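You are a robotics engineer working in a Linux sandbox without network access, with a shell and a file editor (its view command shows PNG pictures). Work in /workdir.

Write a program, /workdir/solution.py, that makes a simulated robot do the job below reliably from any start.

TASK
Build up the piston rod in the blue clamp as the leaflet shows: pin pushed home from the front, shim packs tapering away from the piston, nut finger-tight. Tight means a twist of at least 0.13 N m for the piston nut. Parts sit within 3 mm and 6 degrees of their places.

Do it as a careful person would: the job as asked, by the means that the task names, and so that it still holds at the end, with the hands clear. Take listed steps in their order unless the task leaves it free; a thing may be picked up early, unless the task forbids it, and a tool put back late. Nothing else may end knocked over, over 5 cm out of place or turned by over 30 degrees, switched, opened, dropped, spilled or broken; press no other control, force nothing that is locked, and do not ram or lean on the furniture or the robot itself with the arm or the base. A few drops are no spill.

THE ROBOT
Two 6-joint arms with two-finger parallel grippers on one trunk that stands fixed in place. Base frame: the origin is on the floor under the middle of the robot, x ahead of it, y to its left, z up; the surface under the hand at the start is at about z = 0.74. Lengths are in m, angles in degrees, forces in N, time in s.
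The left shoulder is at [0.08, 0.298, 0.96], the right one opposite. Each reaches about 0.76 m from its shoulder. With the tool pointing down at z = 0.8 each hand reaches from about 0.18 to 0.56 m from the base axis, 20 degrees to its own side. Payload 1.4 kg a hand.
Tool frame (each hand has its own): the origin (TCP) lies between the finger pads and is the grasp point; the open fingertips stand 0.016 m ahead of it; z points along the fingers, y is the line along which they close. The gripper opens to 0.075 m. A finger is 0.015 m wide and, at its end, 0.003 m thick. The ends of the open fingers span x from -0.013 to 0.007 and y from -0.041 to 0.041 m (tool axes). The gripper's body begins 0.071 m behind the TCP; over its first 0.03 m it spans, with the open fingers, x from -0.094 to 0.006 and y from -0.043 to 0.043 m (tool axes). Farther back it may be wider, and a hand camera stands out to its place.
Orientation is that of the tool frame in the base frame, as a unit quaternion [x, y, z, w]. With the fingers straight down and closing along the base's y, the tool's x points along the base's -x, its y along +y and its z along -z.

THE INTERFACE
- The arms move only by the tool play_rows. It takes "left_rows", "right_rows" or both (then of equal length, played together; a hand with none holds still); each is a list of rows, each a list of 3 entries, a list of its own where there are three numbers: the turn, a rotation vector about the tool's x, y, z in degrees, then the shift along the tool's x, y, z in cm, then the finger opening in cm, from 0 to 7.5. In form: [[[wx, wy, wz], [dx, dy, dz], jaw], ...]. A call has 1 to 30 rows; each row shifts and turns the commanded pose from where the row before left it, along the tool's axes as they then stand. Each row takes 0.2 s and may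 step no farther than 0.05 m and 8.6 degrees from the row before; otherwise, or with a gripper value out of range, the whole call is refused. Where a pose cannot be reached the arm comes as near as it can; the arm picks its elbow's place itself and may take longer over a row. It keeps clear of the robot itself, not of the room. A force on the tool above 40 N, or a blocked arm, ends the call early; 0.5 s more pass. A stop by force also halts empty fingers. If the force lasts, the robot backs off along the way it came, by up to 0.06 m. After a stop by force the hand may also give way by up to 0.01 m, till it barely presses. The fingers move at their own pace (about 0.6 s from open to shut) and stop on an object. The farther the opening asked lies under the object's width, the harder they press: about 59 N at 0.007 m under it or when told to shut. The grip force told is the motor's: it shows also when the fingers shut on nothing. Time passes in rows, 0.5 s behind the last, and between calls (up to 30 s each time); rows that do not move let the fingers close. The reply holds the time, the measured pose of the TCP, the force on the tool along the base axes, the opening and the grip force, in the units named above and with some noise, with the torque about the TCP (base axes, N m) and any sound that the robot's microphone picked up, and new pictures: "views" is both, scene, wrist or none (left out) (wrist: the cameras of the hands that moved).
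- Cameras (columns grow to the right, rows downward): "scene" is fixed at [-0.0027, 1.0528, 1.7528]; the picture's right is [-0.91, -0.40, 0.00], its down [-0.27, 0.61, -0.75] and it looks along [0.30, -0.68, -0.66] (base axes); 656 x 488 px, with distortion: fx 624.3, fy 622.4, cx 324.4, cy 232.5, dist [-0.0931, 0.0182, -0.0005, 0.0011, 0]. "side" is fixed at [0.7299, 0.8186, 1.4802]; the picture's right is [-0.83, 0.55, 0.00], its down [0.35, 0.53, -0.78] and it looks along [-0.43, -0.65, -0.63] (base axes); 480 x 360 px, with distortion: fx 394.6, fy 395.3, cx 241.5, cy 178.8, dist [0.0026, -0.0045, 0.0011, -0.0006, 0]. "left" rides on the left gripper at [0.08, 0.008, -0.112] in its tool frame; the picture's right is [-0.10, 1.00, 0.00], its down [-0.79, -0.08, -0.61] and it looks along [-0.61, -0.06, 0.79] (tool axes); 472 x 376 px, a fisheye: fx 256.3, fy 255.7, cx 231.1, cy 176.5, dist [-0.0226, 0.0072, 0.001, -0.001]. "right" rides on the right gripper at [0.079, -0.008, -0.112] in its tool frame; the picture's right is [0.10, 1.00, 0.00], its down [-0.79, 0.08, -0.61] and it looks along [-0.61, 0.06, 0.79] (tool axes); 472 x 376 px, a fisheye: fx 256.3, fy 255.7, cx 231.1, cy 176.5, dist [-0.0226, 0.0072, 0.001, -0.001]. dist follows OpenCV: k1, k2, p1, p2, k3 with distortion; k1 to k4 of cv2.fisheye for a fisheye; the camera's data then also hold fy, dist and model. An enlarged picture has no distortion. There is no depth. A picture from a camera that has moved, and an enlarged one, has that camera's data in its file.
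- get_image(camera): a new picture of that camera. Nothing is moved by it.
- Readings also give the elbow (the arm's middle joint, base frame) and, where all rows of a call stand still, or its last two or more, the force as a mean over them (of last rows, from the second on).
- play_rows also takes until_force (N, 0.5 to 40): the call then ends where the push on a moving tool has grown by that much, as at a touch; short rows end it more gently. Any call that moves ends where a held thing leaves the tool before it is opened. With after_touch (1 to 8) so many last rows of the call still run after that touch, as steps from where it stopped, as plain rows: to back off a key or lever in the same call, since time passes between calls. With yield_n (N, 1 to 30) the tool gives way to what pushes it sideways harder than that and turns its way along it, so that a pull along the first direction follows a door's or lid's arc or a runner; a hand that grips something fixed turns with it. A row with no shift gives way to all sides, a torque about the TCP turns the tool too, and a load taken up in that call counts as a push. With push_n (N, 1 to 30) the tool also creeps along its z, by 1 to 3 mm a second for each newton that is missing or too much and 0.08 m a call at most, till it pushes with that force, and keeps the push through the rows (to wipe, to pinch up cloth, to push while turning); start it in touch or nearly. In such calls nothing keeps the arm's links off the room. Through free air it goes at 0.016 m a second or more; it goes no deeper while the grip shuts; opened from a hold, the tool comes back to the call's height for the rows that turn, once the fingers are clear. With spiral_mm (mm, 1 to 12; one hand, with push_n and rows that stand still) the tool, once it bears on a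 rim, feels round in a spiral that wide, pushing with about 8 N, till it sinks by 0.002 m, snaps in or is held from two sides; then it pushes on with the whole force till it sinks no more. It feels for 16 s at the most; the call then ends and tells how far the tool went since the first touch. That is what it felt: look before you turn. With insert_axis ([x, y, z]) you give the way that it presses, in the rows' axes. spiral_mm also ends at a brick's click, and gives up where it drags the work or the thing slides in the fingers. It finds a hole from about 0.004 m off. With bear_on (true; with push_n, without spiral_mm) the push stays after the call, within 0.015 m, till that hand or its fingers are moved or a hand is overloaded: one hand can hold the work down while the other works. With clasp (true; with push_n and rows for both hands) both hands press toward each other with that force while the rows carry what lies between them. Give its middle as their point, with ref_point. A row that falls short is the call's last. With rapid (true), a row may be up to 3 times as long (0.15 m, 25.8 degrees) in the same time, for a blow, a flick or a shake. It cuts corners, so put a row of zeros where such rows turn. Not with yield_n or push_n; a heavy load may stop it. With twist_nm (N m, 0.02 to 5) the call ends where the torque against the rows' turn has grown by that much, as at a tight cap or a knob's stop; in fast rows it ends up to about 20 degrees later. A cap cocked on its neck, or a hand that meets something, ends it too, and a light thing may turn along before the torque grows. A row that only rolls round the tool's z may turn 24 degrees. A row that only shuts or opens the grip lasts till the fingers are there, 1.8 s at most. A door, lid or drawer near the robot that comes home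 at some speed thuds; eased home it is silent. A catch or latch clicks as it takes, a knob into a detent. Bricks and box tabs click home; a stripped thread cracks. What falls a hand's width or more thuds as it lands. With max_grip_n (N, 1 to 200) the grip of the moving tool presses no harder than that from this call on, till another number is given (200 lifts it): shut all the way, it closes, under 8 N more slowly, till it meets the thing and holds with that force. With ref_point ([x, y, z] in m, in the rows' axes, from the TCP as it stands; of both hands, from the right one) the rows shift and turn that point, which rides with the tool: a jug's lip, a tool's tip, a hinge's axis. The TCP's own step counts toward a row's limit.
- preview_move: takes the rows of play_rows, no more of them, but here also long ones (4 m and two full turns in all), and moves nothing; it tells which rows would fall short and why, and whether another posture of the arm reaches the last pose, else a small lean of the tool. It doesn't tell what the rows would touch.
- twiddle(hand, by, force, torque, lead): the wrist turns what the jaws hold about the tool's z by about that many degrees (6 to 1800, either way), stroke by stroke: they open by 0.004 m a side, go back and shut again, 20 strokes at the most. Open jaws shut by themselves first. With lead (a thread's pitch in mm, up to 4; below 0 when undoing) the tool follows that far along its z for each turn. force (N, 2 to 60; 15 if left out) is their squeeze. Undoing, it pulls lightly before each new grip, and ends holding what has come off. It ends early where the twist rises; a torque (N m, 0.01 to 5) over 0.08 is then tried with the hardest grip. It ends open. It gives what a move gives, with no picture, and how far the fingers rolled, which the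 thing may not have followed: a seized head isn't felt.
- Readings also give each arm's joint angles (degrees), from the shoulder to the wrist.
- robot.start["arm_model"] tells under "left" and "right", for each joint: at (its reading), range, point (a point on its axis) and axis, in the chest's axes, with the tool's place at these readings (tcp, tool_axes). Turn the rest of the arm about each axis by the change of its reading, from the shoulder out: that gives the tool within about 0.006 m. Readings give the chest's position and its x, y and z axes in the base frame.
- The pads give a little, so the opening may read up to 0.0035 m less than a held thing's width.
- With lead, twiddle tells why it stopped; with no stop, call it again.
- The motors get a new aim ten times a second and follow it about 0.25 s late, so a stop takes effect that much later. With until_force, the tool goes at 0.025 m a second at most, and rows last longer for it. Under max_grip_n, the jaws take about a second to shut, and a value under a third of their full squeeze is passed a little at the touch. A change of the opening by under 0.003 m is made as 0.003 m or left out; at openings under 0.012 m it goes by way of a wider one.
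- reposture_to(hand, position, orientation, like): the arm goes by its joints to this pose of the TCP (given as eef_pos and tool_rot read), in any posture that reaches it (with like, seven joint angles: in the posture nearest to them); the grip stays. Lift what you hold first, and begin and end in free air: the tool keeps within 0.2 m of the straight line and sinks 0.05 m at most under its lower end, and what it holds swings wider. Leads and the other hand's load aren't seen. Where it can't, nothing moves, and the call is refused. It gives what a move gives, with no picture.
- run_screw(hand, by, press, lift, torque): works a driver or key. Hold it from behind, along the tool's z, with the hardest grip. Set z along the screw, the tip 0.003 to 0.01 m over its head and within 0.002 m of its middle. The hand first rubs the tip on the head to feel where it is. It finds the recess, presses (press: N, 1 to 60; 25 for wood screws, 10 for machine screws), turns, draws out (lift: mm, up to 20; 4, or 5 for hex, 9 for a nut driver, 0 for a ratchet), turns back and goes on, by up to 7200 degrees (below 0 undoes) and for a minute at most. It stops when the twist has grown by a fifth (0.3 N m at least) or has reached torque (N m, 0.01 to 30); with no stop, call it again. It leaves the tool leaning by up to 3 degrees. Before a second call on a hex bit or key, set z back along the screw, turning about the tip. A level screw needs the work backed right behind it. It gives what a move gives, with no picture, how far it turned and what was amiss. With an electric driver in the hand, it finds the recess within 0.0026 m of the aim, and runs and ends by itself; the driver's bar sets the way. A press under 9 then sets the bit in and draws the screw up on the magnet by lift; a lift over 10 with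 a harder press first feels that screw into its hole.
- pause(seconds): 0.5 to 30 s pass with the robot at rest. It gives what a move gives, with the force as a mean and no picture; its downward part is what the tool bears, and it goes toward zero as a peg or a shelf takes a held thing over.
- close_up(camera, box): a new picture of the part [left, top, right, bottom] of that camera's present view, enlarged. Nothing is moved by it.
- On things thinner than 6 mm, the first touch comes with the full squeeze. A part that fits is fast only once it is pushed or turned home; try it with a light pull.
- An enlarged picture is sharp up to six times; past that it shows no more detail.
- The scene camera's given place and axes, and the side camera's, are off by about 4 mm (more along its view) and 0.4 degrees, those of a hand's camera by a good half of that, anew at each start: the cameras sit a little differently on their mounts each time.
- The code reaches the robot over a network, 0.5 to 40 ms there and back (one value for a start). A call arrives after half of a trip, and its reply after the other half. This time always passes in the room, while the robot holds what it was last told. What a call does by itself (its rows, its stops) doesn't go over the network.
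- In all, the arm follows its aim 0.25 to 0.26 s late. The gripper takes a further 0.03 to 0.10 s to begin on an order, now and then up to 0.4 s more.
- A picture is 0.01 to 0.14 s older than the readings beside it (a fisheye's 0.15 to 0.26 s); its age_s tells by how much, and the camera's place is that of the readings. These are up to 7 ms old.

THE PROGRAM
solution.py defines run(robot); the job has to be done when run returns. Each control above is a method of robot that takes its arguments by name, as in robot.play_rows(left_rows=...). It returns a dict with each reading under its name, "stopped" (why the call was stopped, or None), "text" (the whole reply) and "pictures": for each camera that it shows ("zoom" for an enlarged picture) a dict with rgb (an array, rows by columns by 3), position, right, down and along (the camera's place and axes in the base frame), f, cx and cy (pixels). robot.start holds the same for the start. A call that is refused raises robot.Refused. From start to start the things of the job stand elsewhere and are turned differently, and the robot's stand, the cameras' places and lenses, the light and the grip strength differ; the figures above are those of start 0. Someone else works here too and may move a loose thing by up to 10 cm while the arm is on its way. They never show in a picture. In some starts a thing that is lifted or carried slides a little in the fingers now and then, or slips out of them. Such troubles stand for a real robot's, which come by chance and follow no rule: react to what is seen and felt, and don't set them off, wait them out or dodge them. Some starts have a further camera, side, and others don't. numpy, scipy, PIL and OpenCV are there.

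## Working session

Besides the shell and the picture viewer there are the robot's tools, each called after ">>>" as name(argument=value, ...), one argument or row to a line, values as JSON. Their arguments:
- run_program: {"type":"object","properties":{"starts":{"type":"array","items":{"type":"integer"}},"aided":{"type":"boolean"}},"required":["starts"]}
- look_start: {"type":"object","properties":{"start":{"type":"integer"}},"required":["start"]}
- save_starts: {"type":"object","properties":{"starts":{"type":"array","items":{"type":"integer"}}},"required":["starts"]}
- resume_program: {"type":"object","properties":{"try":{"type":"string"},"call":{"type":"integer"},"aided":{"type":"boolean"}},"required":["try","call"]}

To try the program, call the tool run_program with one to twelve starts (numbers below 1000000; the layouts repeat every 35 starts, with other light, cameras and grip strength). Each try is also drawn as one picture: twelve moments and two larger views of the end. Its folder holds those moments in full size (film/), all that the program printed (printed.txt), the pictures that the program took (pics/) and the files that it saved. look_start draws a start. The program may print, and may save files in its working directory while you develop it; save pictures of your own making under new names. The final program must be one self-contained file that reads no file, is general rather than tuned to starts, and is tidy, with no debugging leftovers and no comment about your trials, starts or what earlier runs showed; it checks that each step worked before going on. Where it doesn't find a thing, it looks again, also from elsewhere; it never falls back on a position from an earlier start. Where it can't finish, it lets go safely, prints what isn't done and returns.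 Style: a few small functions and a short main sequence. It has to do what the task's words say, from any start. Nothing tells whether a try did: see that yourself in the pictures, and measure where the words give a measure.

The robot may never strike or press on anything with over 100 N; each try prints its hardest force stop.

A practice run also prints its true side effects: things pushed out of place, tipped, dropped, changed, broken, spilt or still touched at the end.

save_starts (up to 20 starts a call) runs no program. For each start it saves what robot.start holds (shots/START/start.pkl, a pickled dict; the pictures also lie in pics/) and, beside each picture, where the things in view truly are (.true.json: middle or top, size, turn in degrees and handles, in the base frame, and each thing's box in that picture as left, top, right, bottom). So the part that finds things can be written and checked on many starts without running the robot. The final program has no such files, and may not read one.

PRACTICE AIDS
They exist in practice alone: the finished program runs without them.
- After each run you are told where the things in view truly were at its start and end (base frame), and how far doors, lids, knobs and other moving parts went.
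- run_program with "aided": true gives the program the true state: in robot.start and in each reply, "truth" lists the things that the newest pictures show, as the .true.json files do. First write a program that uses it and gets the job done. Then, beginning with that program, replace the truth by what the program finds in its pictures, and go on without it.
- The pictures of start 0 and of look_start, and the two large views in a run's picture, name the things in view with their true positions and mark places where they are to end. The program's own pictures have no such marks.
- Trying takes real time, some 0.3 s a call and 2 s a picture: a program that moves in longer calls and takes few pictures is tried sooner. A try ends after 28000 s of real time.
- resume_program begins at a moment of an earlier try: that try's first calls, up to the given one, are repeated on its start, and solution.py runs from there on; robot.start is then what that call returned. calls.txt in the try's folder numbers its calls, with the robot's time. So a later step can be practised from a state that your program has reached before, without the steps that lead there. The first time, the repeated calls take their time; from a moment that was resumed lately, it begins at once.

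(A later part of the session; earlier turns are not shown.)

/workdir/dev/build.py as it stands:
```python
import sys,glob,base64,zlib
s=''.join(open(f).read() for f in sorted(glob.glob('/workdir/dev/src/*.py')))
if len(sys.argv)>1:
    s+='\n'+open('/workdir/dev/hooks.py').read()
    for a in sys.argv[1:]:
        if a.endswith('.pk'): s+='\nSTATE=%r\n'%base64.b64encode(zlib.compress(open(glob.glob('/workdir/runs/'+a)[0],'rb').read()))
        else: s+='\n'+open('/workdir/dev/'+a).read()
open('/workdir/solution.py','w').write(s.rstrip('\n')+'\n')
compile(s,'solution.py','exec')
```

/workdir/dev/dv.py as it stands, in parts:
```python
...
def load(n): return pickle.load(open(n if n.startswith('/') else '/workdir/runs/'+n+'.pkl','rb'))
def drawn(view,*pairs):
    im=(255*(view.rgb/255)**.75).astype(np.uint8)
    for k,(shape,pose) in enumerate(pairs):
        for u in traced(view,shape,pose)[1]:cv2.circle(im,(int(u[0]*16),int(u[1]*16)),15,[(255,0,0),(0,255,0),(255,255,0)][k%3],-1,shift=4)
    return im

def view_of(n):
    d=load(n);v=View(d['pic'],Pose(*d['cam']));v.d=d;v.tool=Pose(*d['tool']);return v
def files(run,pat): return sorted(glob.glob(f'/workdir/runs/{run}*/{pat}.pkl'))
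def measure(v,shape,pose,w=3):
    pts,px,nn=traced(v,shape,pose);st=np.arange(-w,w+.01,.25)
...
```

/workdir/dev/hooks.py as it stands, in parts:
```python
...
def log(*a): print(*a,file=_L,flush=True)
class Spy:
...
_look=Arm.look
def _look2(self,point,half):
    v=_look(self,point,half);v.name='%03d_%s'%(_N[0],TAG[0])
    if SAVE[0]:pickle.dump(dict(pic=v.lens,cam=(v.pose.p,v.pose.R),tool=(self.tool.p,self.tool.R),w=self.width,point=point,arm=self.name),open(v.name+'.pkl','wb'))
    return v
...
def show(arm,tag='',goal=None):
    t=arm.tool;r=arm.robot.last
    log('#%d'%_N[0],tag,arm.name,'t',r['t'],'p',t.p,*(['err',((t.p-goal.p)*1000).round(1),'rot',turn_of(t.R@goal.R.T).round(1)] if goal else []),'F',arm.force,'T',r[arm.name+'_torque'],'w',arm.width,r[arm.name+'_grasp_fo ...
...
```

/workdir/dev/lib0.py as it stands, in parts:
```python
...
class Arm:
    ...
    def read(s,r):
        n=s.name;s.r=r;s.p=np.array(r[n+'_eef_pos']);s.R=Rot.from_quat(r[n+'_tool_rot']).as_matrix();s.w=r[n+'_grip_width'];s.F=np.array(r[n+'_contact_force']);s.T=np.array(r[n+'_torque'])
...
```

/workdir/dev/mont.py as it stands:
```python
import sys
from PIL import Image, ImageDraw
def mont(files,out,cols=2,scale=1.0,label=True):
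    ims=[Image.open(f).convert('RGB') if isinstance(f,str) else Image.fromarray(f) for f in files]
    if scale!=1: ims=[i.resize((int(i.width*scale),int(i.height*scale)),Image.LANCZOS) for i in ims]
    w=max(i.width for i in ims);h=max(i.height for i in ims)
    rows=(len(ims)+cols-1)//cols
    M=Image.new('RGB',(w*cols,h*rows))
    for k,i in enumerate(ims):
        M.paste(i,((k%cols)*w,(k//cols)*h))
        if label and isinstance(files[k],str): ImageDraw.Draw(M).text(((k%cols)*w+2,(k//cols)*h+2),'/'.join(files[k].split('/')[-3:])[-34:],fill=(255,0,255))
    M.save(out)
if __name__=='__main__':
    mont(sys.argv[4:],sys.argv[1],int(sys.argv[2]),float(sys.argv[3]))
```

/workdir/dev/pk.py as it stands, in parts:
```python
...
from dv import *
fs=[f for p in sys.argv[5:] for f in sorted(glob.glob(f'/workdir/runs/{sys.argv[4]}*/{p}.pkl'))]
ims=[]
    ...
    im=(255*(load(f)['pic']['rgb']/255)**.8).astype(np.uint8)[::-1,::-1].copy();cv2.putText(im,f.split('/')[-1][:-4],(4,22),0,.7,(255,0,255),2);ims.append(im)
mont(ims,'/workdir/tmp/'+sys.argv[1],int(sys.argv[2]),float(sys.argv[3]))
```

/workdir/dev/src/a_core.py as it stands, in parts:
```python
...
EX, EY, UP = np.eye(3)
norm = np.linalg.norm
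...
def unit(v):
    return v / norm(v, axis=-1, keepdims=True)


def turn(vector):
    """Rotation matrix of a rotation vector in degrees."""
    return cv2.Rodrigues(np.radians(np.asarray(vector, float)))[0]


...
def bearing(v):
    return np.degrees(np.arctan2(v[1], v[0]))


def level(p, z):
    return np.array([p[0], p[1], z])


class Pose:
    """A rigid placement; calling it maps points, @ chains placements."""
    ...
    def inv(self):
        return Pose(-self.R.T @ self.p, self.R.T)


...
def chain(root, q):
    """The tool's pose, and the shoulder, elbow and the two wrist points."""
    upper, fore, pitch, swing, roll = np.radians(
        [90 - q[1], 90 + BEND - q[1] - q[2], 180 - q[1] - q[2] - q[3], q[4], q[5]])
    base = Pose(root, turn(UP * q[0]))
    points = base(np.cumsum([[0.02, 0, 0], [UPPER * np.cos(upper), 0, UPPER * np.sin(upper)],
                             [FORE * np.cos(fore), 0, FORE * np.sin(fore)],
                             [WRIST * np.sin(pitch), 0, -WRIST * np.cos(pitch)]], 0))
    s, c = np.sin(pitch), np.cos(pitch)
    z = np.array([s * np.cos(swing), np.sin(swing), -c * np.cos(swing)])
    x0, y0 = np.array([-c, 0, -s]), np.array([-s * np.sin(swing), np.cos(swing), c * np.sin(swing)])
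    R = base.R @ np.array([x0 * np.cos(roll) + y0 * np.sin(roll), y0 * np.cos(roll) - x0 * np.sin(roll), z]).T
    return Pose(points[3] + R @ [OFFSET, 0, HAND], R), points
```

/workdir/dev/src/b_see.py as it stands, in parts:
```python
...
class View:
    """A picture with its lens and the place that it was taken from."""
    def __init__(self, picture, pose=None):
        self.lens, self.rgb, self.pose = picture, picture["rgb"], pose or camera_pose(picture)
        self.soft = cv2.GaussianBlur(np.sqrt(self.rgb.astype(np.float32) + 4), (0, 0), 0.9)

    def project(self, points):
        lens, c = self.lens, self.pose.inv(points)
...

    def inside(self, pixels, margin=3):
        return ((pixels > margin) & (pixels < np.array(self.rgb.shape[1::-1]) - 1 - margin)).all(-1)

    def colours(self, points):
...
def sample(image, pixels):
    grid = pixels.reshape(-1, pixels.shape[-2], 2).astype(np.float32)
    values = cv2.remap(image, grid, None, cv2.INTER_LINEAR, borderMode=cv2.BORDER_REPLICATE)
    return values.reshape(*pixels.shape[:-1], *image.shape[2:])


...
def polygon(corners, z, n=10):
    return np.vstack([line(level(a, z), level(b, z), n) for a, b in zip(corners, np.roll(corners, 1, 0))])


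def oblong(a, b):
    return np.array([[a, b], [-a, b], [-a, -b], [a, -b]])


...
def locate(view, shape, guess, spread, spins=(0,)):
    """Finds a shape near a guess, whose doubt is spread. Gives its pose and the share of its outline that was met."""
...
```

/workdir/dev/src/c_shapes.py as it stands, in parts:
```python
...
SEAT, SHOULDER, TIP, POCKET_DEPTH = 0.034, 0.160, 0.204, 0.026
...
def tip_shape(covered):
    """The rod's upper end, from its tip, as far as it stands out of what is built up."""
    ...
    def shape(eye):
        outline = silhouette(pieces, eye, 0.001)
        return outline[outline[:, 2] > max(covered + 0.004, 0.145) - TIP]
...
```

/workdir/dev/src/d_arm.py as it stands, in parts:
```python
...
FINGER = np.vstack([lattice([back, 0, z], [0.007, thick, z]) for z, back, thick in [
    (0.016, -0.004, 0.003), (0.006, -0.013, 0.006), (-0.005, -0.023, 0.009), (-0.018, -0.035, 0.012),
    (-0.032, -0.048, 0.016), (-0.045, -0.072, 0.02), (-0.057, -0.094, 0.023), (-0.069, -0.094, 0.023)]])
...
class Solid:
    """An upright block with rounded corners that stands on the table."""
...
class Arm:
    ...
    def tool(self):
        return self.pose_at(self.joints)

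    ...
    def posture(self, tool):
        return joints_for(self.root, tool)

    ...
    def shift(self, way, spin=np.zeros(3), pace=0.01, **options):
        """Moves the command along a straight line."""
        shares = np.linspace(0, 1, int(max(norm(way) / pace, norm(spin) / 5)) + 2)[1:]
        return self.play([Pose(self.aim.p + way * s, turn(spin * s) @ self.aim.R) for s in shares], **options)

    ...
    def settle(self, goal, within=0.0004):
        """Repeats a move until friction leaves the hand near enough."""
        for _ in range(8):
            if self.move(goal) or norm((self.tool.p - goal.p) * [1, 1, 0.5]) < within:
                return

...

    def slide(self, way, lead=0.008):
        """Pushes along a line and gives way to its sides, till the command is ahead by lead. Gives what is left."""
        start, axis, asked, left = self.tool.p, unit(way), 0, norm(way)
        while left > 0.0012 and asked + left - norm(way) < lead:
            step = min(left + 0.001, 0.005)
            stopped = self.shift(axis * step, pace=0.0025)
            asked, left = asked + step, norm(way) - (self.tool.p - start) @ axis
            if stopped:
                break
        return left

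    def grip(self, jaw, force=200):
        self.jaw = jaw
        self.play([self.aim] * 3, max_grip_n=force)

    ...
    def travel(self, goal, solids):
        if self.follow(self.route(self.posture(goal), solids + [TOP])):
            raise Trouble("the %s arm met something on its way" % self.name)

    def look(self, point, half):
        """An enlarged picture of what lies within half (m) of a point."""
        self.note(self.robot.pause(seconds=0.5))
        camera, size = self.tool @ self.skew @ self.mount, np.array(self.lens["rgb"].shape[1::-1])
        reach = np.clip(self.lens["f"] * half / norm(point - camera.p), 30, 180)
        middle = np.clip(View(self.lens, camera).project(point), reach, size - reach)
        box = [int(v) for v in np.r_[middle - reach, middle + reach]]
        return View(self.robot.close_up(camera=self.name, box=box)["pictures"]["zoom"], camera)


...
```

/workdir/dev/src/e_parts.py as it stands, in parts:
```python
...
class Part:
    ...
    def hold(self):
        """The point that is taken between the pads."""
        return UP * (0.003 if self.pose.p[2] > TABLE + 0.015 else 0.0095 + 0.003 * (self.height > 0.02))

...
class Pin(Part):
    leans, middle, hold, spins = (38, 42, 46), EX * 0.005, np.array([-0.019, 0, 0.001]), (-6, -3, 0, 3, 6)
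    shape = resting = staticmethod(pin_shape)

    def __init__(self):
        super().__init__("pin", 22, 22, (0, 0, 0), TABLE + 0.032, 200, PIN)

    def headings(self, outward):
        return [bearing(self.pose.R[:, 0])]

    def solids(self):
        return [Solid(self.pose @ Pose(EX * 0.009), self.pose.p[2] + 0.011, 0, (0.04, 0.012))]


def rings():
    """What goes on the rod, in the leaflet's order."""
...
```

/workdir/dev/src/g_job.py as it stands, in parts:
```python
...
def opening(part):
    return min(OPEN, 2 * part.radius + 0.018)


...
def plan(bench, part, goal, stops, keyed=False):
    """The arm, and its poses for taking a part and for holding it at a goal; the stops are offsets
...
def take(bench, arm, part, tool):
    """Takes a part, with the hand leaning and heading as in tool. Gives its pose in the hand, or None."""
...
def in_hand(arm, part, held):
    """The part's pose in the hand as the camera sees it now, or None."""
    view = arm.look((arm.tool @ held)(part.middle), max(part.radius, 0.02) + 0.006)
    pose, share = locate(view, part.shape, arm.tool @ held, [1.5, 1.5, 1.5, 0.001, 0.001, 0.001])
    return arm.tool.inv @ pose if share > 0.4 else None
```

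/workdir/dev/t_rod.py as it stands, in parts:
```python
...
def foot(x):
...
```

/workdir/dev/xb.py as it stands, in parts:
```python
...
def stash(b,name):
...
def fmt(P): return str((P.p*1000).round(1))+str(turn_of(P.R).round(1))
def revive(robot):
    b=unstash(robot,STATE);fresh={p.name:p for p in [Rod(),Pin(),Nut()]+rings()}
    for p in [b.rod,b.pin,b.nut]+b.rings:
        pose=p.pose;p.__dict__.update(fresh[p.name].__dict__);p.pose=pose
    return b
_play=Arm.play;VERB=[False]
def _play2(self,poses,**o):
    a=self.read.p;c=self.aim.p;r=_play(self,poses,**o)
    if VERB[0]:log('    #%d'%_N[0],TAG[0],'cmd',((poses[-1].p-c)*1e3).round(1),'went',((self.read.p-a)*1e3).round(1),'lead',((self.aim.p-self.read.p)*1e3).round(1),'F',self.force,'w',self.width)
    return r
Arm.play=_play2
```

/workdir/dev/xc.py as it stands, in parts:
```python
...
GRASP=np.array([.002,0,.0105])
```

>>> resume_program(
  try="013_start0",
  call=107,
  aided=true,
)

```text
start 0: the program crashed; ended at 132 s after 12 calls; force stops 0; side effects: none; picture: runs/014_start0/film.png
truly, at the start (base frame, m): eyed piston rod middle [0.516, 0.453, 0.852], turned -101.0 degrees; clamp pin middle [0.497, 0.355, 0.772], turned -101.0 degrees; bump washer middle [0.486, -0.106, 0.763], turned -54.0 degrees; bump rubber middle [0.287, 0.233, 0.755], turned -47.0 degrees; end cover middle [0.366, 0.159, 0.746], turned 50.0 degrees; seal head middle [0.673, 0.283, 0.751], turned 22.0 degrees; rod seal middle [0.314, 0.071, 0.744], turned -46.0 degrees; seal keeper middle [0.411, -0.249, 0.763], turned -54.0 degrees; top-out spring middle [0.327, 0.471, 0.755], turned 113.0 degrees; spring collar middle [0.311, 0.351, 0.744], turned -98.0 degrees; stop plate middle [0.512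, -0.265, 0.764], turned -54.0 degrees; small shim pack middle [0.528, -0.164, 0.763], turned -54.0 degrees; large shim pack middle [0.454, -0.307, 0.763], turned -54.0 degrees; banded piston middle [0.388, 0.3, 0.747], turned 71.0 degrees; large shim pack middle [0.47, -0.206, 0.763], turned -54.0 degrees; medium shim pack middle [0.369, -0.19, 0.763], turned -54.0 degrees
truly, at the end (base frame, m): eyed piston rod middle [0.48, 0.08, 0.876], turned -90.0 degrees; clamp pin middle [0.49, 0.353, 0.772], turned -98.0 degrees; bump washer middle [0.486, -0.106, 0.763], turned -54.0 degrees; bump rubber middle [0.287, 0.233, 0.755], turned -47.0 degrees; end cover middle [0.366, 0.159, 0.746], turned 50.0 degrees; seal head middle [0.673, 0.283, 0.751], turned 22.0 degrees; rod seal middle [0.314, 0.071, 0.744], turned -46.0 degrees; seal keeper middle [0.411, -0.249, 0.763], turned -54.0 degrees; top-out spring middle [0.327, 0.471, 0.755], turned 113.0 degrees; spring collar middle [0.311, 0.351, 0.744], turned -98.0 degrees; stop plate middle [0.512, -0.265, 0.764], turned -54.0 degrees; small shim pack middle [0.528, -0.164, 0.763], turned -54.0 degrees; large shim pack middle [0.454, -0.307, 0.763], turned -54.0 degrees; banded piston middle [0.388, 0.3, 0.747], turned 71.0 degrees; large shim pack middle [0.47, -0.206, 0.763], turned -54.0 degrees; medium shim pack middle [0.369, -0.19, 0.763], turned -54.0 degrees
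Traceback (most recent call last):
  File "solution.py", line 955, in run
    TAG[0]='pin';held=take(b,arm,pin,tk);show(arm,'took');log('held',fmt(held));b.loose.remove(pin)
                                                                     ~~~^^^^^^
  File "solution.py", line 935, in fmt
    def fmt(P): return str((P.p*1000).round(1))+str(turn_of(P.R).round(1))
                            ^^^
AttributeError: 'NoneType' object has no attribute 'p'
```

```bash
cd /workdir; cat runs/014*/log.txt | cut -c1-220; ls runs/014*; cd dev; cat > jm.py <<'E'
# python3 jm.py out cols scale run pattern...   (montage of fit overlays, upright)
from dv import *
fs=sorted({f for p in sys.argv[5:] for f in glob.glob(f'/workdir/runs/{sys.argv[4]}*/{p}.pkl')})
ims=[]
for f in fs:
    j=f[:-4]+'.jpg'
    im=np.array(Image.open(j)) if glob.glob(j) else (255*(load(f)['pic']['rgb']/255)**.8).astype(np.uint8)
    im=im[::-1,::-1].copy();im[:34,-210:]=im[:34,-210:][::-1,::-1].copy();cv2.putText(im,f.split('/')[-1][:-4],(4,462),0,.8,(255,0,255),2);ims.append(im)
mont(ims,'/workdir/tmp/'+sys.argv[1],int(sys.argv[2]),float(sys.argv[3]))
E
python3 jm.py a.jpg 3 .7 014 '*'
```

```text
left [ 14.0364  26.1823 131.5905 -16.9805 -16.4496  19.1424] [-35.8275  28.8804 120.9744  -5.7338  23.4839 -28.8512]
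#119 took left t 132.4 p [0.4566 0.3683 0.8171] F [-0.1 -0.6 -1.3] T [0.03, -0.03, 0.02] w 0.0402 0.1
110_pin.jpg
110_pin.pkl
115_pin.jpg
115_pin.pkl
calls.txt
film
film.png
log.txt
pics
printed.txt
solution.py
```

View /workdir/tmp/a.jpg

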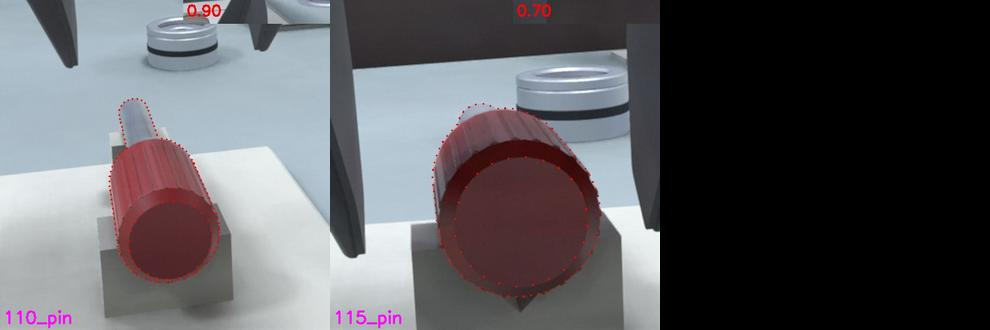

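```bash
cd /workdir; tail -8 runs/014*/calls.txt | cut -c1-400
```

```text
112 125.8 s play_rows
113 126.5 s play_rows
114 127.5 s pause
115 127.6 s close_up
116 128.5 s play_rows
117 129.8 s play_rows
118 131.1 s play_rows
119 132.4 s play_rows
```

```bash
cd /workdir/dev; python3 - <<'E'
s=open('xb.py').read()
s=s.replace("    if VERB[0]:log('    #%d'%_N[0],TAG[0],'cmd',","    print('#%d'%_N[0],self.name[0],TAG[0],'cmd',").replace("'w',self.width)\n","'w',self.width,self.robot.last[self.name+'_grasp_force'],'T',self.robot.last[self.name+'_torque'],file=_V,flush=True)\n").replace("VERB=[False]","VERB=[False];_V=open('verbose.txt','a')")
open('xb.py','w').write(s)
E
python3 build.py xc.py xb.py '013*/state_rod.pk' x6.py
```

```text
(no output)
```

>>> resume_program(
  try="013_start0",
  call=107,
)

```text
start 0: the program crashed; ended at 132 s after 11 calls; force stops 0; side effects: none; picture: runs/015_start0/film.png
truly, at the start (base frame, m): eyed piston rod middle [0.516, 0.453, 0.852], turned -101.0 degrees; clamp pin middle [0.497, 0.355, 0.772], turned -101.0 degrees; bump washer middle [0.486, -0.106, 0.763], turned -54.0 degrees; bump rubber middle [0.287, 0.233, 0.755], turned -47.0 degrees; end cover middle [0.366, 0.159, 0.746], turned 50.0 degrees; seal head middle [0.673, 0.283, 0.751], turned 22.0 degrees; rod seal middle [0.314, 0.071, 0.744], turned -46.0 degrees; seal keeper middle [0.411, -0.249, 0.763], turned -54.0 degrees; top-out spring middle [0.327, 0.471, 0.755], turned 113.0 degrees; spring collar middle [0.311, 0.351, 0.744], turned -98.0 degrees; stop plate middle [0.512, -0.265, 0.764], turned -54.0 degrees; small shim pack middle [0.528, -0.164, 0.763], turned -54.0 degrees; large shim pack middle [0.454, -0.307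, 0.763], turned -54.0 degrees; banded piston middle [0.388, 0.3, 0.747], turned 71.0 degrees; large shim pack middle [0.47, -0.206, 0.763], turned -54.0 degrees; medium shim pack middle [0.369, -0.19, 0.763], turned -54.0 degrees
truly, at the end (base frame, m): eyed piston rod middle [0.48, 0.08, 0.876], turned -90.0 degrees; clamp pin middle [0.49, 0.352, 0.772], turned -98.0 degrees; bump washer middle [0.486, -0.106, 0.763], turned -54.0 degrees; bump rubber middle [0.287, 0.233, 0.755], turned -47.0 degrees; end cover middle [0.366, 0.159, 0.746], turned 50.0 degrees; seal head middle [0.673, 0.283, 0.751], turned 22.0 degrees; rod seal middle [0.314, 0.071, 0.744], turned -46.0 degrees; seal keeper middle [0.411, -0.249, 0.763], turned -54.0 degrees; top-out spring middle [0.327, 0.471, 0.755], turned 113.0 degrees; spring collar middle [0.311, 0.351, 0.744], turned -98.0 degrees; stop plate middle [0.512, -0.265, 0.764], turned -54.0 degrees; small shim pack middle [0.528, -0.164, 0.763], turned -54.0 degrees; large shim pack middle [0.454, -0.307, 0.763], turned -54.0 degrees; banded piston middle [0.388, 0.3, 0.747], turned 71.0 degrees; large shim pack middle [0.47, -0.206, 0.763], turned -54.0 degrees; medium shim pack middle [0.369, -0.19, 0.763], turned -54.0 degrees
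Traceback (most recent call last):
  File "solution.py", line 955, in run
    TAG[0]='pin';held=take(b,arm,pin,tk);show(arm,'took');log('held',fmt(held));b.loose.remove(pin)
                                                                     ~~~^^^^^^
  File "solution.py", line 935, in fmt
    def fmt(P): return str((P.p*1000).round(1))+str(turn_of(P.R).round(1))
                            ^^^
AttributeError: 'NoneType' object has no attribute 'p'
```

```bash
cd /workdir; cat runs/015*/verbose.txt | cut -c1-220
```

```text
#108 l pin cmd [ 29.3 263.7 -58.5] went [ 31.1 261.7 -56.6] lead [-0.2  1.9  1. ] F [0.3 0.4 0.4] w 0.0404 0.1 T [0.03, -0.02, 0.03]
#111 l pin cmd [ -6.    5.4 -27.5] went [ -6.9   6.3 -26.6] lead [0.7 1.3 0. ] F [0.3 0.2 0.8] w 0.0404 0.0 T [-0.02, 0.02, 0.0]
#112 l pin cmd [  0.9  -0.9 -14.2] went [  0.7  -0.2 -13.3] lead [ 0.9  0.6 -0.9] F [ 0.1 -0.5  0.9] w 0.0404 0.1 T [0.01, 0.03, 0.01]
#115 l pin cmd [-0.4 -0.4 -1.6] went [ 0.3 -0.4 -1.3] lead [ 0.   0.7 -1. ] F [1.3 0.  0.1] w 0.0404 0.1 T [0.0, -0.01, -0.02]
#116 l pin cmd [0. 0. 0.] went [-0.1 -0.2  0. ] lead [ 0.1  0.9 -1. ] F [ 0.5 -0.4  0.8] w 0.0292 58.6 T [-0.01, 0.01, -0.04]
#117 l pin cmd [0. 0. 0.] went [ 0.   0.4 -0.2] lead [ 0.1  0.5 -0.8] F [ 0.6 -0.3  0.1] w 0.04 0.0 T [-0.01, 0.01, -0.02]
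#118 l pin cmd [-0.  -0.  39.9] went [-1.4 -1.  36.3] lead [1.5 1.5 2.8] F [-0.6  0.2 -1.5] w 0.04 0.0 T [0.0, -0.02, -0.01]
```

```bash
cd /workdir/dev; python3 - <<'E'
from dv import *
ims=[]
for f in files('010','*_pin?'):
    v=view_of(f);P=Pose([.497,.355,.772],turn(UP*-11))@Pose(EX*-.009)
    P,sh=locate(v,pin_shape,P,[.7,.7,6,.006,.006,.003],(-6,-3,0,3,6));print(P.p,sh,P.inv(v.pose.p))
    box=lambda e:np.vstack([polygon(oblong(.005,.014)+[-.022,0],-.002),polygon(oblong(.005,.014)+[-.022,0],-.024)])
    ims.append(drawn(v,(pin_shape,P),(box,P))[::-1,::-1])
mont(ims,'/workdir/tmp/a.jpg',4,.7)
E
```

```text
[0.4819 0.3746 0.7713] 0.3548387096774194 [-0.1438 -0.0038  0.0737]
[0.4918 0.3726 0.7719] 0.40522875816993464 [-0.1151 -0.0897  0.0943]
[0.4815 0.3767 0.7703] 0.803030303030303 [-0.0279 -0.1402  0.1007]
[0.4818 0.3761 0.7716] 0.41025641025641024 [-0.1161  0.0054  0.143 ]
```

View /workdir/tmp/a.jpg

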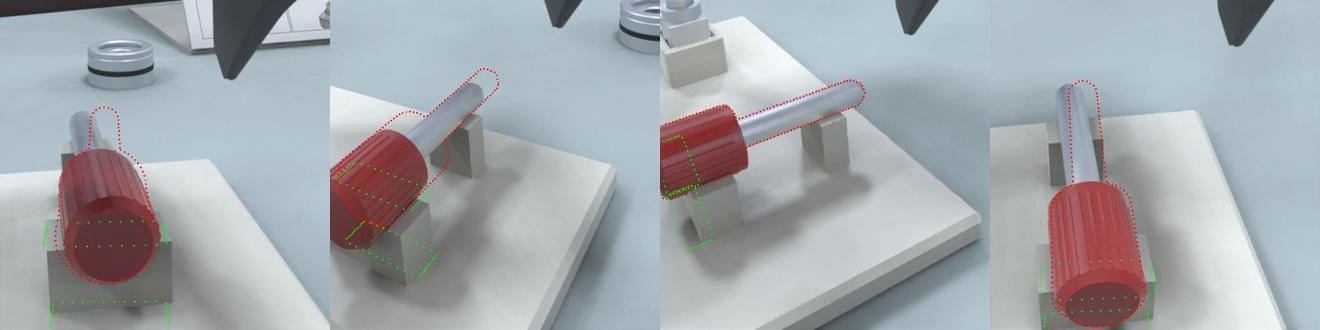

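```bash
cd /workdir/dev; python3 - <<'E'
from dv import *
vs=[view_of(f) for f in files('014','*_pin')+files('010','*_pin[12]')]
G=[Pose([.481,.3665,.772],turn(UP*-7))]*2+[Pose([.4815,.3767,.7703],turn(UP*-9))]*2
Ps=[locate(v,pin_shape,g,[.7,.7,6,.006,.006,.003],(-6,-3,0,3,6)) for v,g in zip(vs,G)];print([(p.p,s) for p,s in Ps])
def box(e): 
    c=oblong(.005,.015)+[-.015,0];return np.vstack([polygon(c,-.004),polygon(c,-.024)])
mont([drawn(v,(pin_shape,P),(box,P))[::-1,::-1] for v,(P,s) in zip(vs,Ps)],'/workdir/tmp/a.jpg',4,.7)
E
```

```text
[(array([0.4821, 0.3656, 0.7703]), np.float64(0.9105691056910569)), (array([0.482 , 0.3646, 0.7693]), np.float64(0.66)), (array([0.4824, 0.3755, 0.7707]), np.float64(0.8548387096774194)), (array([0.4816, 0.3768, 0.7702]), np.float64(0.8106060606060606))]
```

View /workdir/tmp/a.jpg

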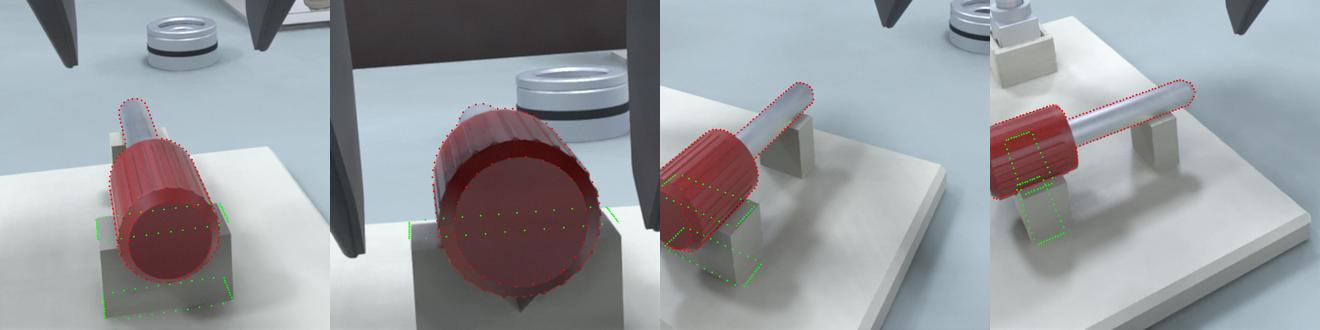

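```bash
cd /workdir/dev; sed -i 's/np.array(\[-0.019, 0, 0.001\])/np.array([-0.023, 0, 0.003])/' src/e_parts.py; python3 build.py xc.py xb.py '013*/state_rod.pk' x6.py
```

```text
(no output)
```

>>> resume_program(
  try="013_start0",
  call=107,
)

```text
start 0: the program ran to its end; ended at 179 s after 62 calls; force stops 0; side effects: none; picture: runs/016_start0/film.png
truly, at the start (base frame, m): eyed piston rod middle [0.516, 0.453, 0.852], turned -101.0 degrees; clamp pin middle [0.497, 0.355, 0.772], turned -101.0 degrees; bump washer middle [0.486, -0.106, 0.763], turned -54.0 degrees; bump rubber middle [0.287, 0.233, 0.755], turned -47.0 degrees; end cover middle [0.366, 0.159, 0.746], turned 50.0 degrees; seal head middle [0.673, 0.283, 0.751], turned 22.0 degrees; rod seal middle [0.314, 0.071, 0.744], turned -46.0 degrees; seal keeper middle [0.411, -0.249, 0.763], turned -54.0 degrees; top-out spring middle [0.327, 0.471, 0.755], turned 113.0 degrees; spring collar middle [0.311, 0.351, 0.744], turned -98.0 degrees; stop plate middle [0.512, -0.265, 0.764], turned -54.0 degrees; small shim pack middle [0.528, -0.164, 0.763], turned -54.0 degrees; large shim pack middle [0.454, -0.307, 0.763], turned -54.0 degrees; banded piston middle [0.388, 0.3, 0.747], turned 71.0 degrees; large shim pack middle [0.47, -0.206, 0.763], turned -54.0 degrees; medium shim pack middle [0.369, -0.19, 0.763], turned -54.0 degrees
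truly, at the end (base frame, m): eyed piston rod middle [0.48, 0.08, 0.876], turned -90.0 degrees; clamp pin middle [0.469, 0.08, 0.788], turned -91.0 degrees; bump washer middle [0.486, -0.106, 0.763], turned -54.0 degrees; bump rubber middle [0.287, 0.233, 0.755], turned -47.0 degrees; end cover middle [0.366, 0.159, 0.746], turned 50.0 degrees; seal head middle [0.673, 0.283, 0.751], turned 22.0 degrees; rod seal middle [0.314, 0.071, 0.744], turned -46.0 degrees; seal keeper middle [0.411, -0.249, 0.763], turned -54.0 degrees; top-out spring middle [0.327, 0.471, 0.755], turned 113.0 degrees; spring collar middle [0.311, 0.351, 0.744], turned -98.0 degrees; stop plate middle [0.512, -0.265, 0.764], turned -54.0 degrees; small shim pack middle [0.528, -0.164, 0.763], turned -54.0 degrees; large shim pack middle [0.454, -0.307, 0.763], turned -54.0 degrees; banded piston middle [0.388, 0.3, 0.747], turned 71.0 degrees; large shim pack middle [0.47, -0.206, 0.763], turned -54.0 degrees; medium shim pack middle [0.369, -0.19, 0.763], turned -54.0 degrees
```

```bash
cd /workdir; cat runs/016*/log.txt runs/016*/verbose.txt | cut -c1-200; cd dev;  python3 jm.py a.jpg 5 .55 016 '*'
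```

```text
left [ 14.3322  25.2581 132.4347 -16.8323 -16.6365  19.3816] [-36.2039  28.0516 121.7113  -5.5086  23.7041 -29.1843]
#121 took left t 133.5 p [0.4546 0.3705 0.8168] F [-0.5 -1.4 -1. ] T [0.01, 0.02, 0.0] w 0.0204 59.0
held [-13.1   0.   27.8][  -0.  -137.7    0.3]
in hand [ 0.2 -0.  -0. ][0.  0.1 0. ]
clamp [-1.8 -0.7  0.9][ 0.2 -0.8  0.6] 0.5240641711229946
#131 hover left t 144.2 p [0.3817 0.0849 0.7973] err [-51.9  -0.6  -0.7] rot [ 0.3  0.3 -0.1] F [ 0.4 -0.6 -0.5] T [0.05, 0.05, 0.02] w 0.0204 58.8
in hand [ 0.2  0.1 -0.1][ 0.2  0.4 -0.1]
clamp [ 2.  -2.1  0.1][-0.4 -0.1 -0.5] 0.5210526315789473
#142 hover left t 151.6 p [0.3856 0.0848 0.7974] err [-52.2  -0.9  -0.3] rot [ 0.  -0.1 -0. ] F [ 0.3  0.  -0.6] T [0.01, 0.01, -0.04] w 0.0204 59.1
STASH pinhover call 142
left -0.0009078007702484729
left 0.002114098042813664
#162 in left t 171.7 p [0.4415 0.0887 0.7974] err [ 3.7  3.  -0.3] rot [ 1.8  4.7 -0.9] F [-14.5   2.5  14.3] T [0.01, 0.02, 0.3] w 0.0204 59.5
STASH pin call 169
#108 l pin cmd [ 25.4 264.5 -56.5] went [ 27.4 262.6 -54. ] lead [-0.4  1.9  0.4] F [0.7 0.5 0.3] w 0.0404 0.1 T [0.02, -0.02, 0.02]
#111 l pin cmd [ -6.5   4.9 -27.7] went [ -7.3   4.8 -26.8] lead [ 0.5  2.3 -0.6] F [0.2 0.3 0.5] w 0.0404 0.0 T [-0.03, 0.01, -0.02]
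#112 l pin cmd [  0.9   0.1 -14.2] went [  0.2   0.9 -14.3] lead [ 1.1  1.5 -0.5] F [ 0.3 -0.4  0.8] w 0.0404 0.1 T [0.0, 0.03, 0.0]
#113 l pin cmd [ 0.7 -0.8  0.1] went [ 0.1 -0.4  0.1] lead [ 1.7  1.2 -0.5] F [-1.3 -0.7  0. ] w 0.0404 0.0 T [-0.01, 0.03, 0.02]
#116 l pin cmd [ 0.5 -0.4 -1.1] went [ 0.  -1.3 -1.6] lead [ 2.2  2.1 -0.1] F [ 0.4 -0.2  1.7] w 0.0404 0.0 T [0.0, 0.06, -0.06]
#117 l pin cmd [0.5 0.9 0.5] went [0.8 1.5 0.1] lead [1.8 1.5 0.3] F [ 0.2 -0.3  0. ] w 0.0404 0.1 T [0.03, -0.02, 0.02]
#118 l pin cmd [0. 0. 0.] went [ 0.1 -0.1  0.1] lead [1.7 1.6 0.2] F [-0.1 -0.2 -0.1] w 0.0204 59.1 T [-0.04, 0.0, 0.02]
#119 l pin cmd [-0. -0.  5.] went [-2.7  0.1  1.6] lead [4.4 1.5 3.6] F [ 0.1 -0.4 -0.3] w 0.0204 59.2 T [-0.02, 0.0, -0.02]
#120 l pin cmd [ 2.7 -0.1  4.4] went [1.4 0.  2.4] lead [5.7 1.4 5.6] F [-0.4  0.8 -0.4] w 0.0204 58.7 T [0.0, -0.03, -0.01]
#121 l pin cmd [ 0.  0. 30.] went [ 1.9  1.  31.4] lead [3.8 0.4 4.2] F [-0.5 -1.4 -1. ] w 0.0204 59.0 T [0.01, 0.02, 0.0]
#122 l pin cmd [ -94.2 -285.3  -13.6] went [ -92.2 -287.6   -9.4] lead [ 1.8  2.7 -0. ] F [ 0.4 -0.3  0.5] w 0.0204 59.2 T [0.03, 0.05, -0.02]
#127 l pinhand cmd [ 12.4   1.3 -10.1] went [ 10.5   2.1 -10.4] lead [3.8 2.  0.3] F [-1.1  0.3  0.1] w 0.0204 58.6 T [0.0, 0.04, 0.02]
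#128 l pinhand cmd [ 1.9 -0.8  0.3] went [ 1.1  1.1 -0.7] lead [4.6 0.1 1.4] F [-0.2 -0.4  0. ] w 0.0204 59.0 T [-0.02, 0.03, 0.0]
#129 l pinhand cmd [ 0.8 -1.9  1. ] went [ 2.4 -1.9  1.2] lead [2.9 0.1 1.2] F [-1.2  1.2 -0.5] w 0.0204 58.6 T [0.0, 0.03, 0.01]
#130 l pinhand cmd [-1.6  0.  -0.2] went [-0.9 -0.8  0. ] lead [2.2 1.  1. ] F [-0.6  0.2  0.5] w 0.0204 59.3 T [0.01, 0.0, 0.02]
#131 l pinhand cmd [-0.7  0.8 -0.2] went [-0.6  0.9 -0.9] lead [2.1 0.9 1.8] F [ 0.4 -0.6 -0.5] w 0.0204 58.8 T [0.05, 0.05, 0.02]
#136 l pinhand cmd [4.2 0.  0.5] went [ 2.6  0.8 -0.6] lead [3.7 0.2 2.9] F [ 0.3 -0.1 -0.9] w 0.0204 59.3 T [0.0, 0.04, 0.0]
#137 l pinhand cmd [ 1.6 -0.8  1.1] went [1.  0.9 0.6] lead [ 4.3 -1.5  3.4] F [-0.7  0.2 -0.4] w 0.0204 59.0 T [-0.04, -0.01, 0.04]
#138 l pinhand cmd [ 0.6 -1.7  0.5] went [ 0.7 -2.1  1.2] lead [ 4.2 -1.   2.8] F [-1.   0.2 -0.3] w 0.0204 59.3 T [0.02, 0.02, 0.01]
#139 l pinhand cmd [-0.1  0.4 -0.7] went [0.  0.  0.1] lead [ 4.  -0.6  2. ] F [ 0.1 -0.4  0.3] w 0.0204 58.7 T [0.02, 0.01, -0.02]
#140 l pinhand cmd [-0.1  0.4 -0.8] went [ 1.   0.7 -0.1] lead [ 2.9 -0.9  1.3] F [ 0.2 -0.2 -0.3] w 0.0204 58.6 T [0.01, 0.0, 0.05]
#141 l pinhand cmd [-1.1 -0.3 -0.7] went [-0.1 -0.8 -0.6] lead [ 1.9 -0.3  1.3] F [-1.   0.4  0. ] w 0.0204 59.2 T [0.03, 0.01, 0.02]
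#142 l pinhand cmd [-1.   0.5 -0.1] went [-1.2  0.3 -0.4] lead [ 2.  -0.1  1.6] F [ 0.3  0.  -0.6] w 0.0204 59.1 T [0.01, 0.01, -0.04]
#143 l pinhand cmd [5.  0.1 0. ] went [3.7 1.2 0. ] lead [ 3.3 -1.2  1.6] F [-0.4 -0.1 -0.1] w 0.0204 58.8 T [-0.02, 0.04, 0.02]
#144 l pinhand cmd [5.  0.1 0. ] went [ 4.2 -0.5 -0.3] lead [ 4.1 -0.6  1.9] F [-1.  1.  0.] w 0.0204 59.1 T [-0.02, 0.0, 0.01]
#145 l pinhand cmd [5.  0.1 0. ] went [ 6.3 -0.1 -0.3] lead [ 2.8 -0.5  2.2] F [-1.   1.5  1.3] w 0.0204 59.5 T [-0.02, -0.01, 0.02]
#146 l pinhand cmd [2.5 0.  0. ] went [2.4 0.4 0.1] lead [ 2.9 -0.8  2.1] F [-1.2  0.6  0.7] w 0.0204 58.4 T [-0.01, 0.02, 0.02]
#149 l pinhand cmd [5.  0.1 0. ] went [ 5.  -0.2 -0.1] lead [ 3.  -0.5  2. ] F [-0.6  1.1  0.9] w 0.0204 59.3 T [0.01, 0.0, 0.03]
#150 l pinhand cmd [5.  0.1 0. ] went [6.1 0.  0.4] lead [ 1.9 -0.4  1.6] F [-0.8  0.6  0. ] w 0.0204 58.6 T [0.0, 0.02, 0.04]
#151 l pinhand cmd [5.  0.1 0. ] went [ 5.5  0.2 -0.4] lead [ 1.4 -0.6  2. ] F [-1.8  0.8  0.8] w 0.0204 59.2 T [0.03, -0.02, 0.09]
#152 l pinhand cmd [5.  0.1 0. ] went [ 3.5 -0.1  0.4] lead [ 2.9 -0.4  1.6] F [-0.8  0.2  0.5] w 0.0204 59.3 T [0.0, -0.01, 0.01]
#153 l pinhand cmd [5.  0.1 0. ] went [ 5.5  0.5 -0.1] lead [ 2.4 -0.8  1.7] F [-0.9  1.2  0.7] w 0.0204 58.8 T [-0.01, -0.01, 0.02]
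#154 l pinhand cmd [5.  0.1 0. ] went [3.1 0.2 0.1] lead [ 4.3 -1.   1.6] F [-1.6  0.1  2.2] w 0.0204 58.9 T [0.01, 0.05, 0.0]
#155 l pinhand cmd [5.  0.1 0. ] went [ 6.  -0.4  0.5] lead [ 3.3 -0.5  1.1] F [-1.3  0.8 -0.1] w 0.0204 59.2 T [0.05, 0.02, 0.05]
#156 l pinhand cmd [5.  0.1 0. ] went [ 2.2  0.6 -0.4] lead [ 6.1 -1.   1.5] F [-4.6  0.   4.3] w 0.0204 58.4 T [0.01, -0.04, 0.1]
#157 l pinhand cmd [5.  0.1 0. ] went [0.9 0.2 0.6] lead [10.2 -1.2  0.9] F [-7.1  2.3  5.2] w 0.0204 59.4 T [0.01, -0.11, 0.17]
#158 l pinhand cmd [5.  0.1 0. ] went [ 0.5  0.2 -0.2] lead [14.7 -1.3  1.1] F [-10.    2.6   8.4] w 0.0204 58.4 T [0.01, -0.15, 0.24]
#159 l pinhand cmd [4.5 0.1 0. ] went [ 0.1  0.1 -0.4] lead [19.1 -1.4  1.5] F [-11.1   1.9   9.4] w 0.0204 59.3 T [0.0, -0.1, 0.27]
#160 l pinhand cmd [4.5 0.1 0. ] went [ 0.3  0.1 -0.1] lead [23.3 -1.4  1.6] F [-12.5   1.8  10.2] w 0.0204 59.0 T [-0.03, -0.09, 0.27]
#161 l pinhand cmd [4.2 0.1 0. ] went [0.7 0.4 0. ] lead [26.8 -1.7  1.6] F [-13.    2.8  12.1] w 0.0204 58.6 T [0.01, -0.02, 0.27]
#162 l pinhand cmd [3.5 0.  0. ] went [0.4 0.2 0. ] lead [29.9 -1.9  1.6] F [-14.5   2.5  14.3] w 0.0204 59.5 T [0.01, 0.02, 0.3]
#165 l pinhand cmd [0. 0. 0.] went [10.4 -0.7 -1.2] lead [19.5 -1.2  2.8] F [-8.1  0.6  5.4] w 0.0402 0.0 T [0.12, -0.02, 0.17]
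#166 l pinhand cmd [-25.6   0.1  30.8] went [-3.4 -4.6 31.4] lead [-2.7  3.5  2.2] F [0.7 0.3 0.9] w 0.0402 0.0 T [0.02, -0.01, -0.03]
#167 l pinhand cmd [-74.2  40.1 214.2] went [-76.9  41.6 215.6] lead [0.  2.  0.8] F [-2.9  1.2 -2.3] w 0.0402 0.1 T [-0.04, 0.02, 0.02]
```

View /workdir/tmp/a.jpg

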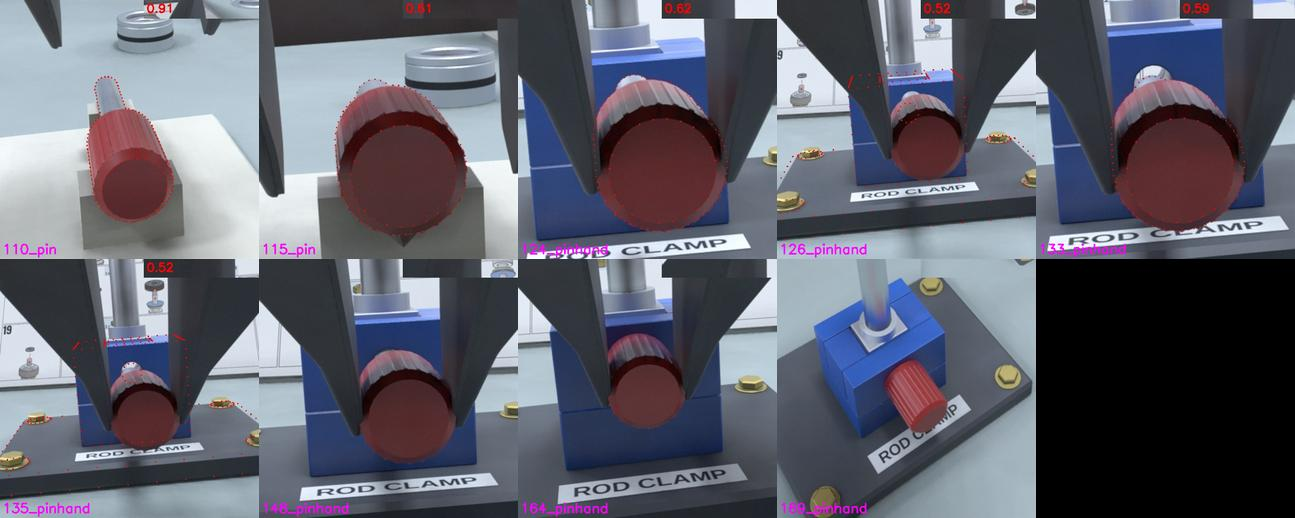

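```bash
cd /workdir/dev
python3 - <<'E'
s=open('src/d_arm.py').read()
a=s.index("    def slide(");b=s.index("    def grip(")
s=s[:a]+'''    def slide(self, way, lead=0.008, step=0.005):
        """Pushes along a line, giving way to its sides, till the command has run ahead by lead,
        and eases off again. Gives what is left of the way."""
        start, axis, asked, done = self.tool.p, unit(way), 0, 0
        while done < norm(way) - 0.0012 and asked - done < lead:
            more = min(norm(way) - done + 0.001, step)
            stopped = self.shift(axis * more, pace=step / 2)
            asked, done = asked + more, (self.tool.p - start) @ axis
            if stopped:
                return norm(way) - done
        if asked - done > 0.004:
            self.shift(axis * (done - asked + 0.002))
        return norm(way) - done

'''+s[b:]
s=s.replace('''        return View(self.robot.close_up(camera=self.name, box=box)["pictures"]["zoom"], camera)
''','''        view = View(self.robot.close_up(camera=self.name, box=box)["pictures"]["zoom"], camera)
        finger = FINGER[FINGER[:, 2] > -0.05] + EY * self.width / 2
        for corners in (finger, finger * [1, -1, 1], self.load) if behind else ():
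            view.hide(self.tool(corners))
        return view
''').replace('''    def look(self, point, half):
        """An enlarged picture of what lies within half (m) of a point."""''','''    def look(self, point, half, behind=False):
        """An enlarged picture of what lies within half (m) of a point, which may be behind the hand and its load."""''')
open('src/d_arm.py','w').write(s)
s=open('src/b_see.py').read()
s=s.replace('''(0, 0), 0.9)
''','''(0, 0), 0.9)
        self.clear = np.pad(np.ones(np.array(self.rgb.shape[:2]) - 8, np.uint8), 4)
''').replace('''    def inside(self, pixels, margin=3):
        return ((pixels > margin) & (pixels < np.array(self.rgb.shape[1::-1]) - 1 - margin)).all(-1)
''','''    def hide(self, corners):
        """Notes that a convex thing is in the way."""
        if len(corners):
            hull = cv2.convexHull(self.project(corners).astype(np.int32))
            cv2.polylines(cv2.fillConvexPoly(self.clear, hull, 0), [hull], True, 0, 7)

    def inside(self, pixels):
        return sample(self.clear, pixels) > 0
''')
open('src/b_see.py','w').write(s)
s=open('hooks.py').read()
s=s.replace("def _look2(self,point,half):\n    v=_look(self,point,half)","def _look2(self,point,half,*a,**k):\n    v=_look(self,point,half,*a,**k)").replace("arm=self.name)","arm=self.name,clear=np.packbits(v.clear))")
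open('hooks.py','w').write(s)
s=open('dv.py').read()
s=s.replace("v.tool=Pose(*d['tool']);return v","v.tool=Pose(*d['tool'])\n    if 'clear' in d:v.clear=np.unpackbits(d['clear'])[:v.clear.size].reshape(v.clear.shape)\n    return v")
open('dv.py','w').write(s)
E
cat > x7.py <<'E'
def upright(pose): return Pose(pose.p,turn(UP*bearing(pose.R[:,0])))
def deepest(tool):
    c,s=-tool.R[2,2],-tool.R[2,0]
    return min((.0815-.005*s)/c,.096*s+.0815*c-.004)-.009
def thread(b,ring):
    tag=ring.name.replace(' ','')[:12];tip=b.foot@Pose(UP*TIP);log('==',ring.name,b.top)
    seat=b.top-TIP
    arm,tk,put=plan(b,ring,tip,[UP*.02,UP*max(seat+.008,-.09)]);log(arm.name,arm.posture(tk).round(),arm.posture(put).round())
    TAG[0]=tag+'_take';held=take(b,arm,ring,tk);show(arm,'took');log('held',fmt(held));b.loose.remove(ring)
    tip=b.tips.get(arm.name,tip)
    b.travel(arm,put+UP*.015+(tip.p-b.foot(UP*TIP)))
    for gap in (.008,.003):
        TAG[0]=tag+'_hand';h=in_hand(arm,ring,held);log('in hand',h and fmt(held.inv@h));held=h or held
        TAG[0]=tag+'_tip';v=arm.look(tip(UP*-.026),.032,True);T,sh=locate(v,tip_shape(b.top),tip,[.7,.7,1,.003,.003,.002]);log('tip',fmt(b.foot.inv@T),sh);tip=T
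        mouth=Pose(tip.p,upright(arm.tool@held).R)@held.inv;arm.settle(mouth+UP*gap,.001 if gap>.004 else .0005);show(arm,'hover',mouth)
    b.tips[arm.name]=Pose(tip.p,b.foot.R);TAG[0]=tag+'_down'
    log('left',arm.slide(UP*-.012));show(arm,'on',mouth)
    low=max(seat+max(.0115-ring.hold[2],.003),-deepest(mouth)-held.inv(GRASP)[2]*-1)
    if low<-.044:
        arm.settle(mouth+UP*-.037,.001);show(arm,'shoulder',mouth);log('left',arm.slide(UP*max(-.014,low+.037)));show(arm,'past',mouth)
    rest=mouth.p[2]+low-arm.tool.p[2]
    if rest<-.001:log('left',arm.slide(UP*rest,step=.015));show(arm,'low',mouth)
    log('drop',low-seat);arm.grip(opening(ring));arm.load=arm.load[:0]
    TAG[0]=tag+'_seat';want=Pose(b.foot(UP*b.top)+(tip.p-b.foot(UP*TIP)));v=arm.look(want(ring.middle),.035,True)
    P,sh=locate(v,ring.shape,want,[1,1,1,.002,.002,.002]);log('seat',fmt(want.inv@P),sh)
    arm.shift(level(arm.tool.R[:,2],0)*-.06)
    b.built.append(Solid(b.foot,b.foot.p[2]+b.top+ring.height,ring.radius));b.top+=ring.height
def run(robot):
    robot=Spy(robot);b=revive(robot)
    if not hasattr(b,'top'):
        b.top=SEAT;b.tips={};b.built=[s for s in b.fixed if s.top==.978];b.fixed=[s for s in b.fixed if s.top!=.978]+[Solid(b.clamp@Pose(EX*-.037),.797,0,(.015,.011))]
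    for ring in [r for r in b.rings if r in b.loose][:COUNT]:
        thread(b,ring);stash(b,'ring%d'%b.rings.index(ring))
COUNT=5
E
python3 build.py xc.py xb.py '016*/state_pin.pk' x7.py
```

```text
(no output)
```

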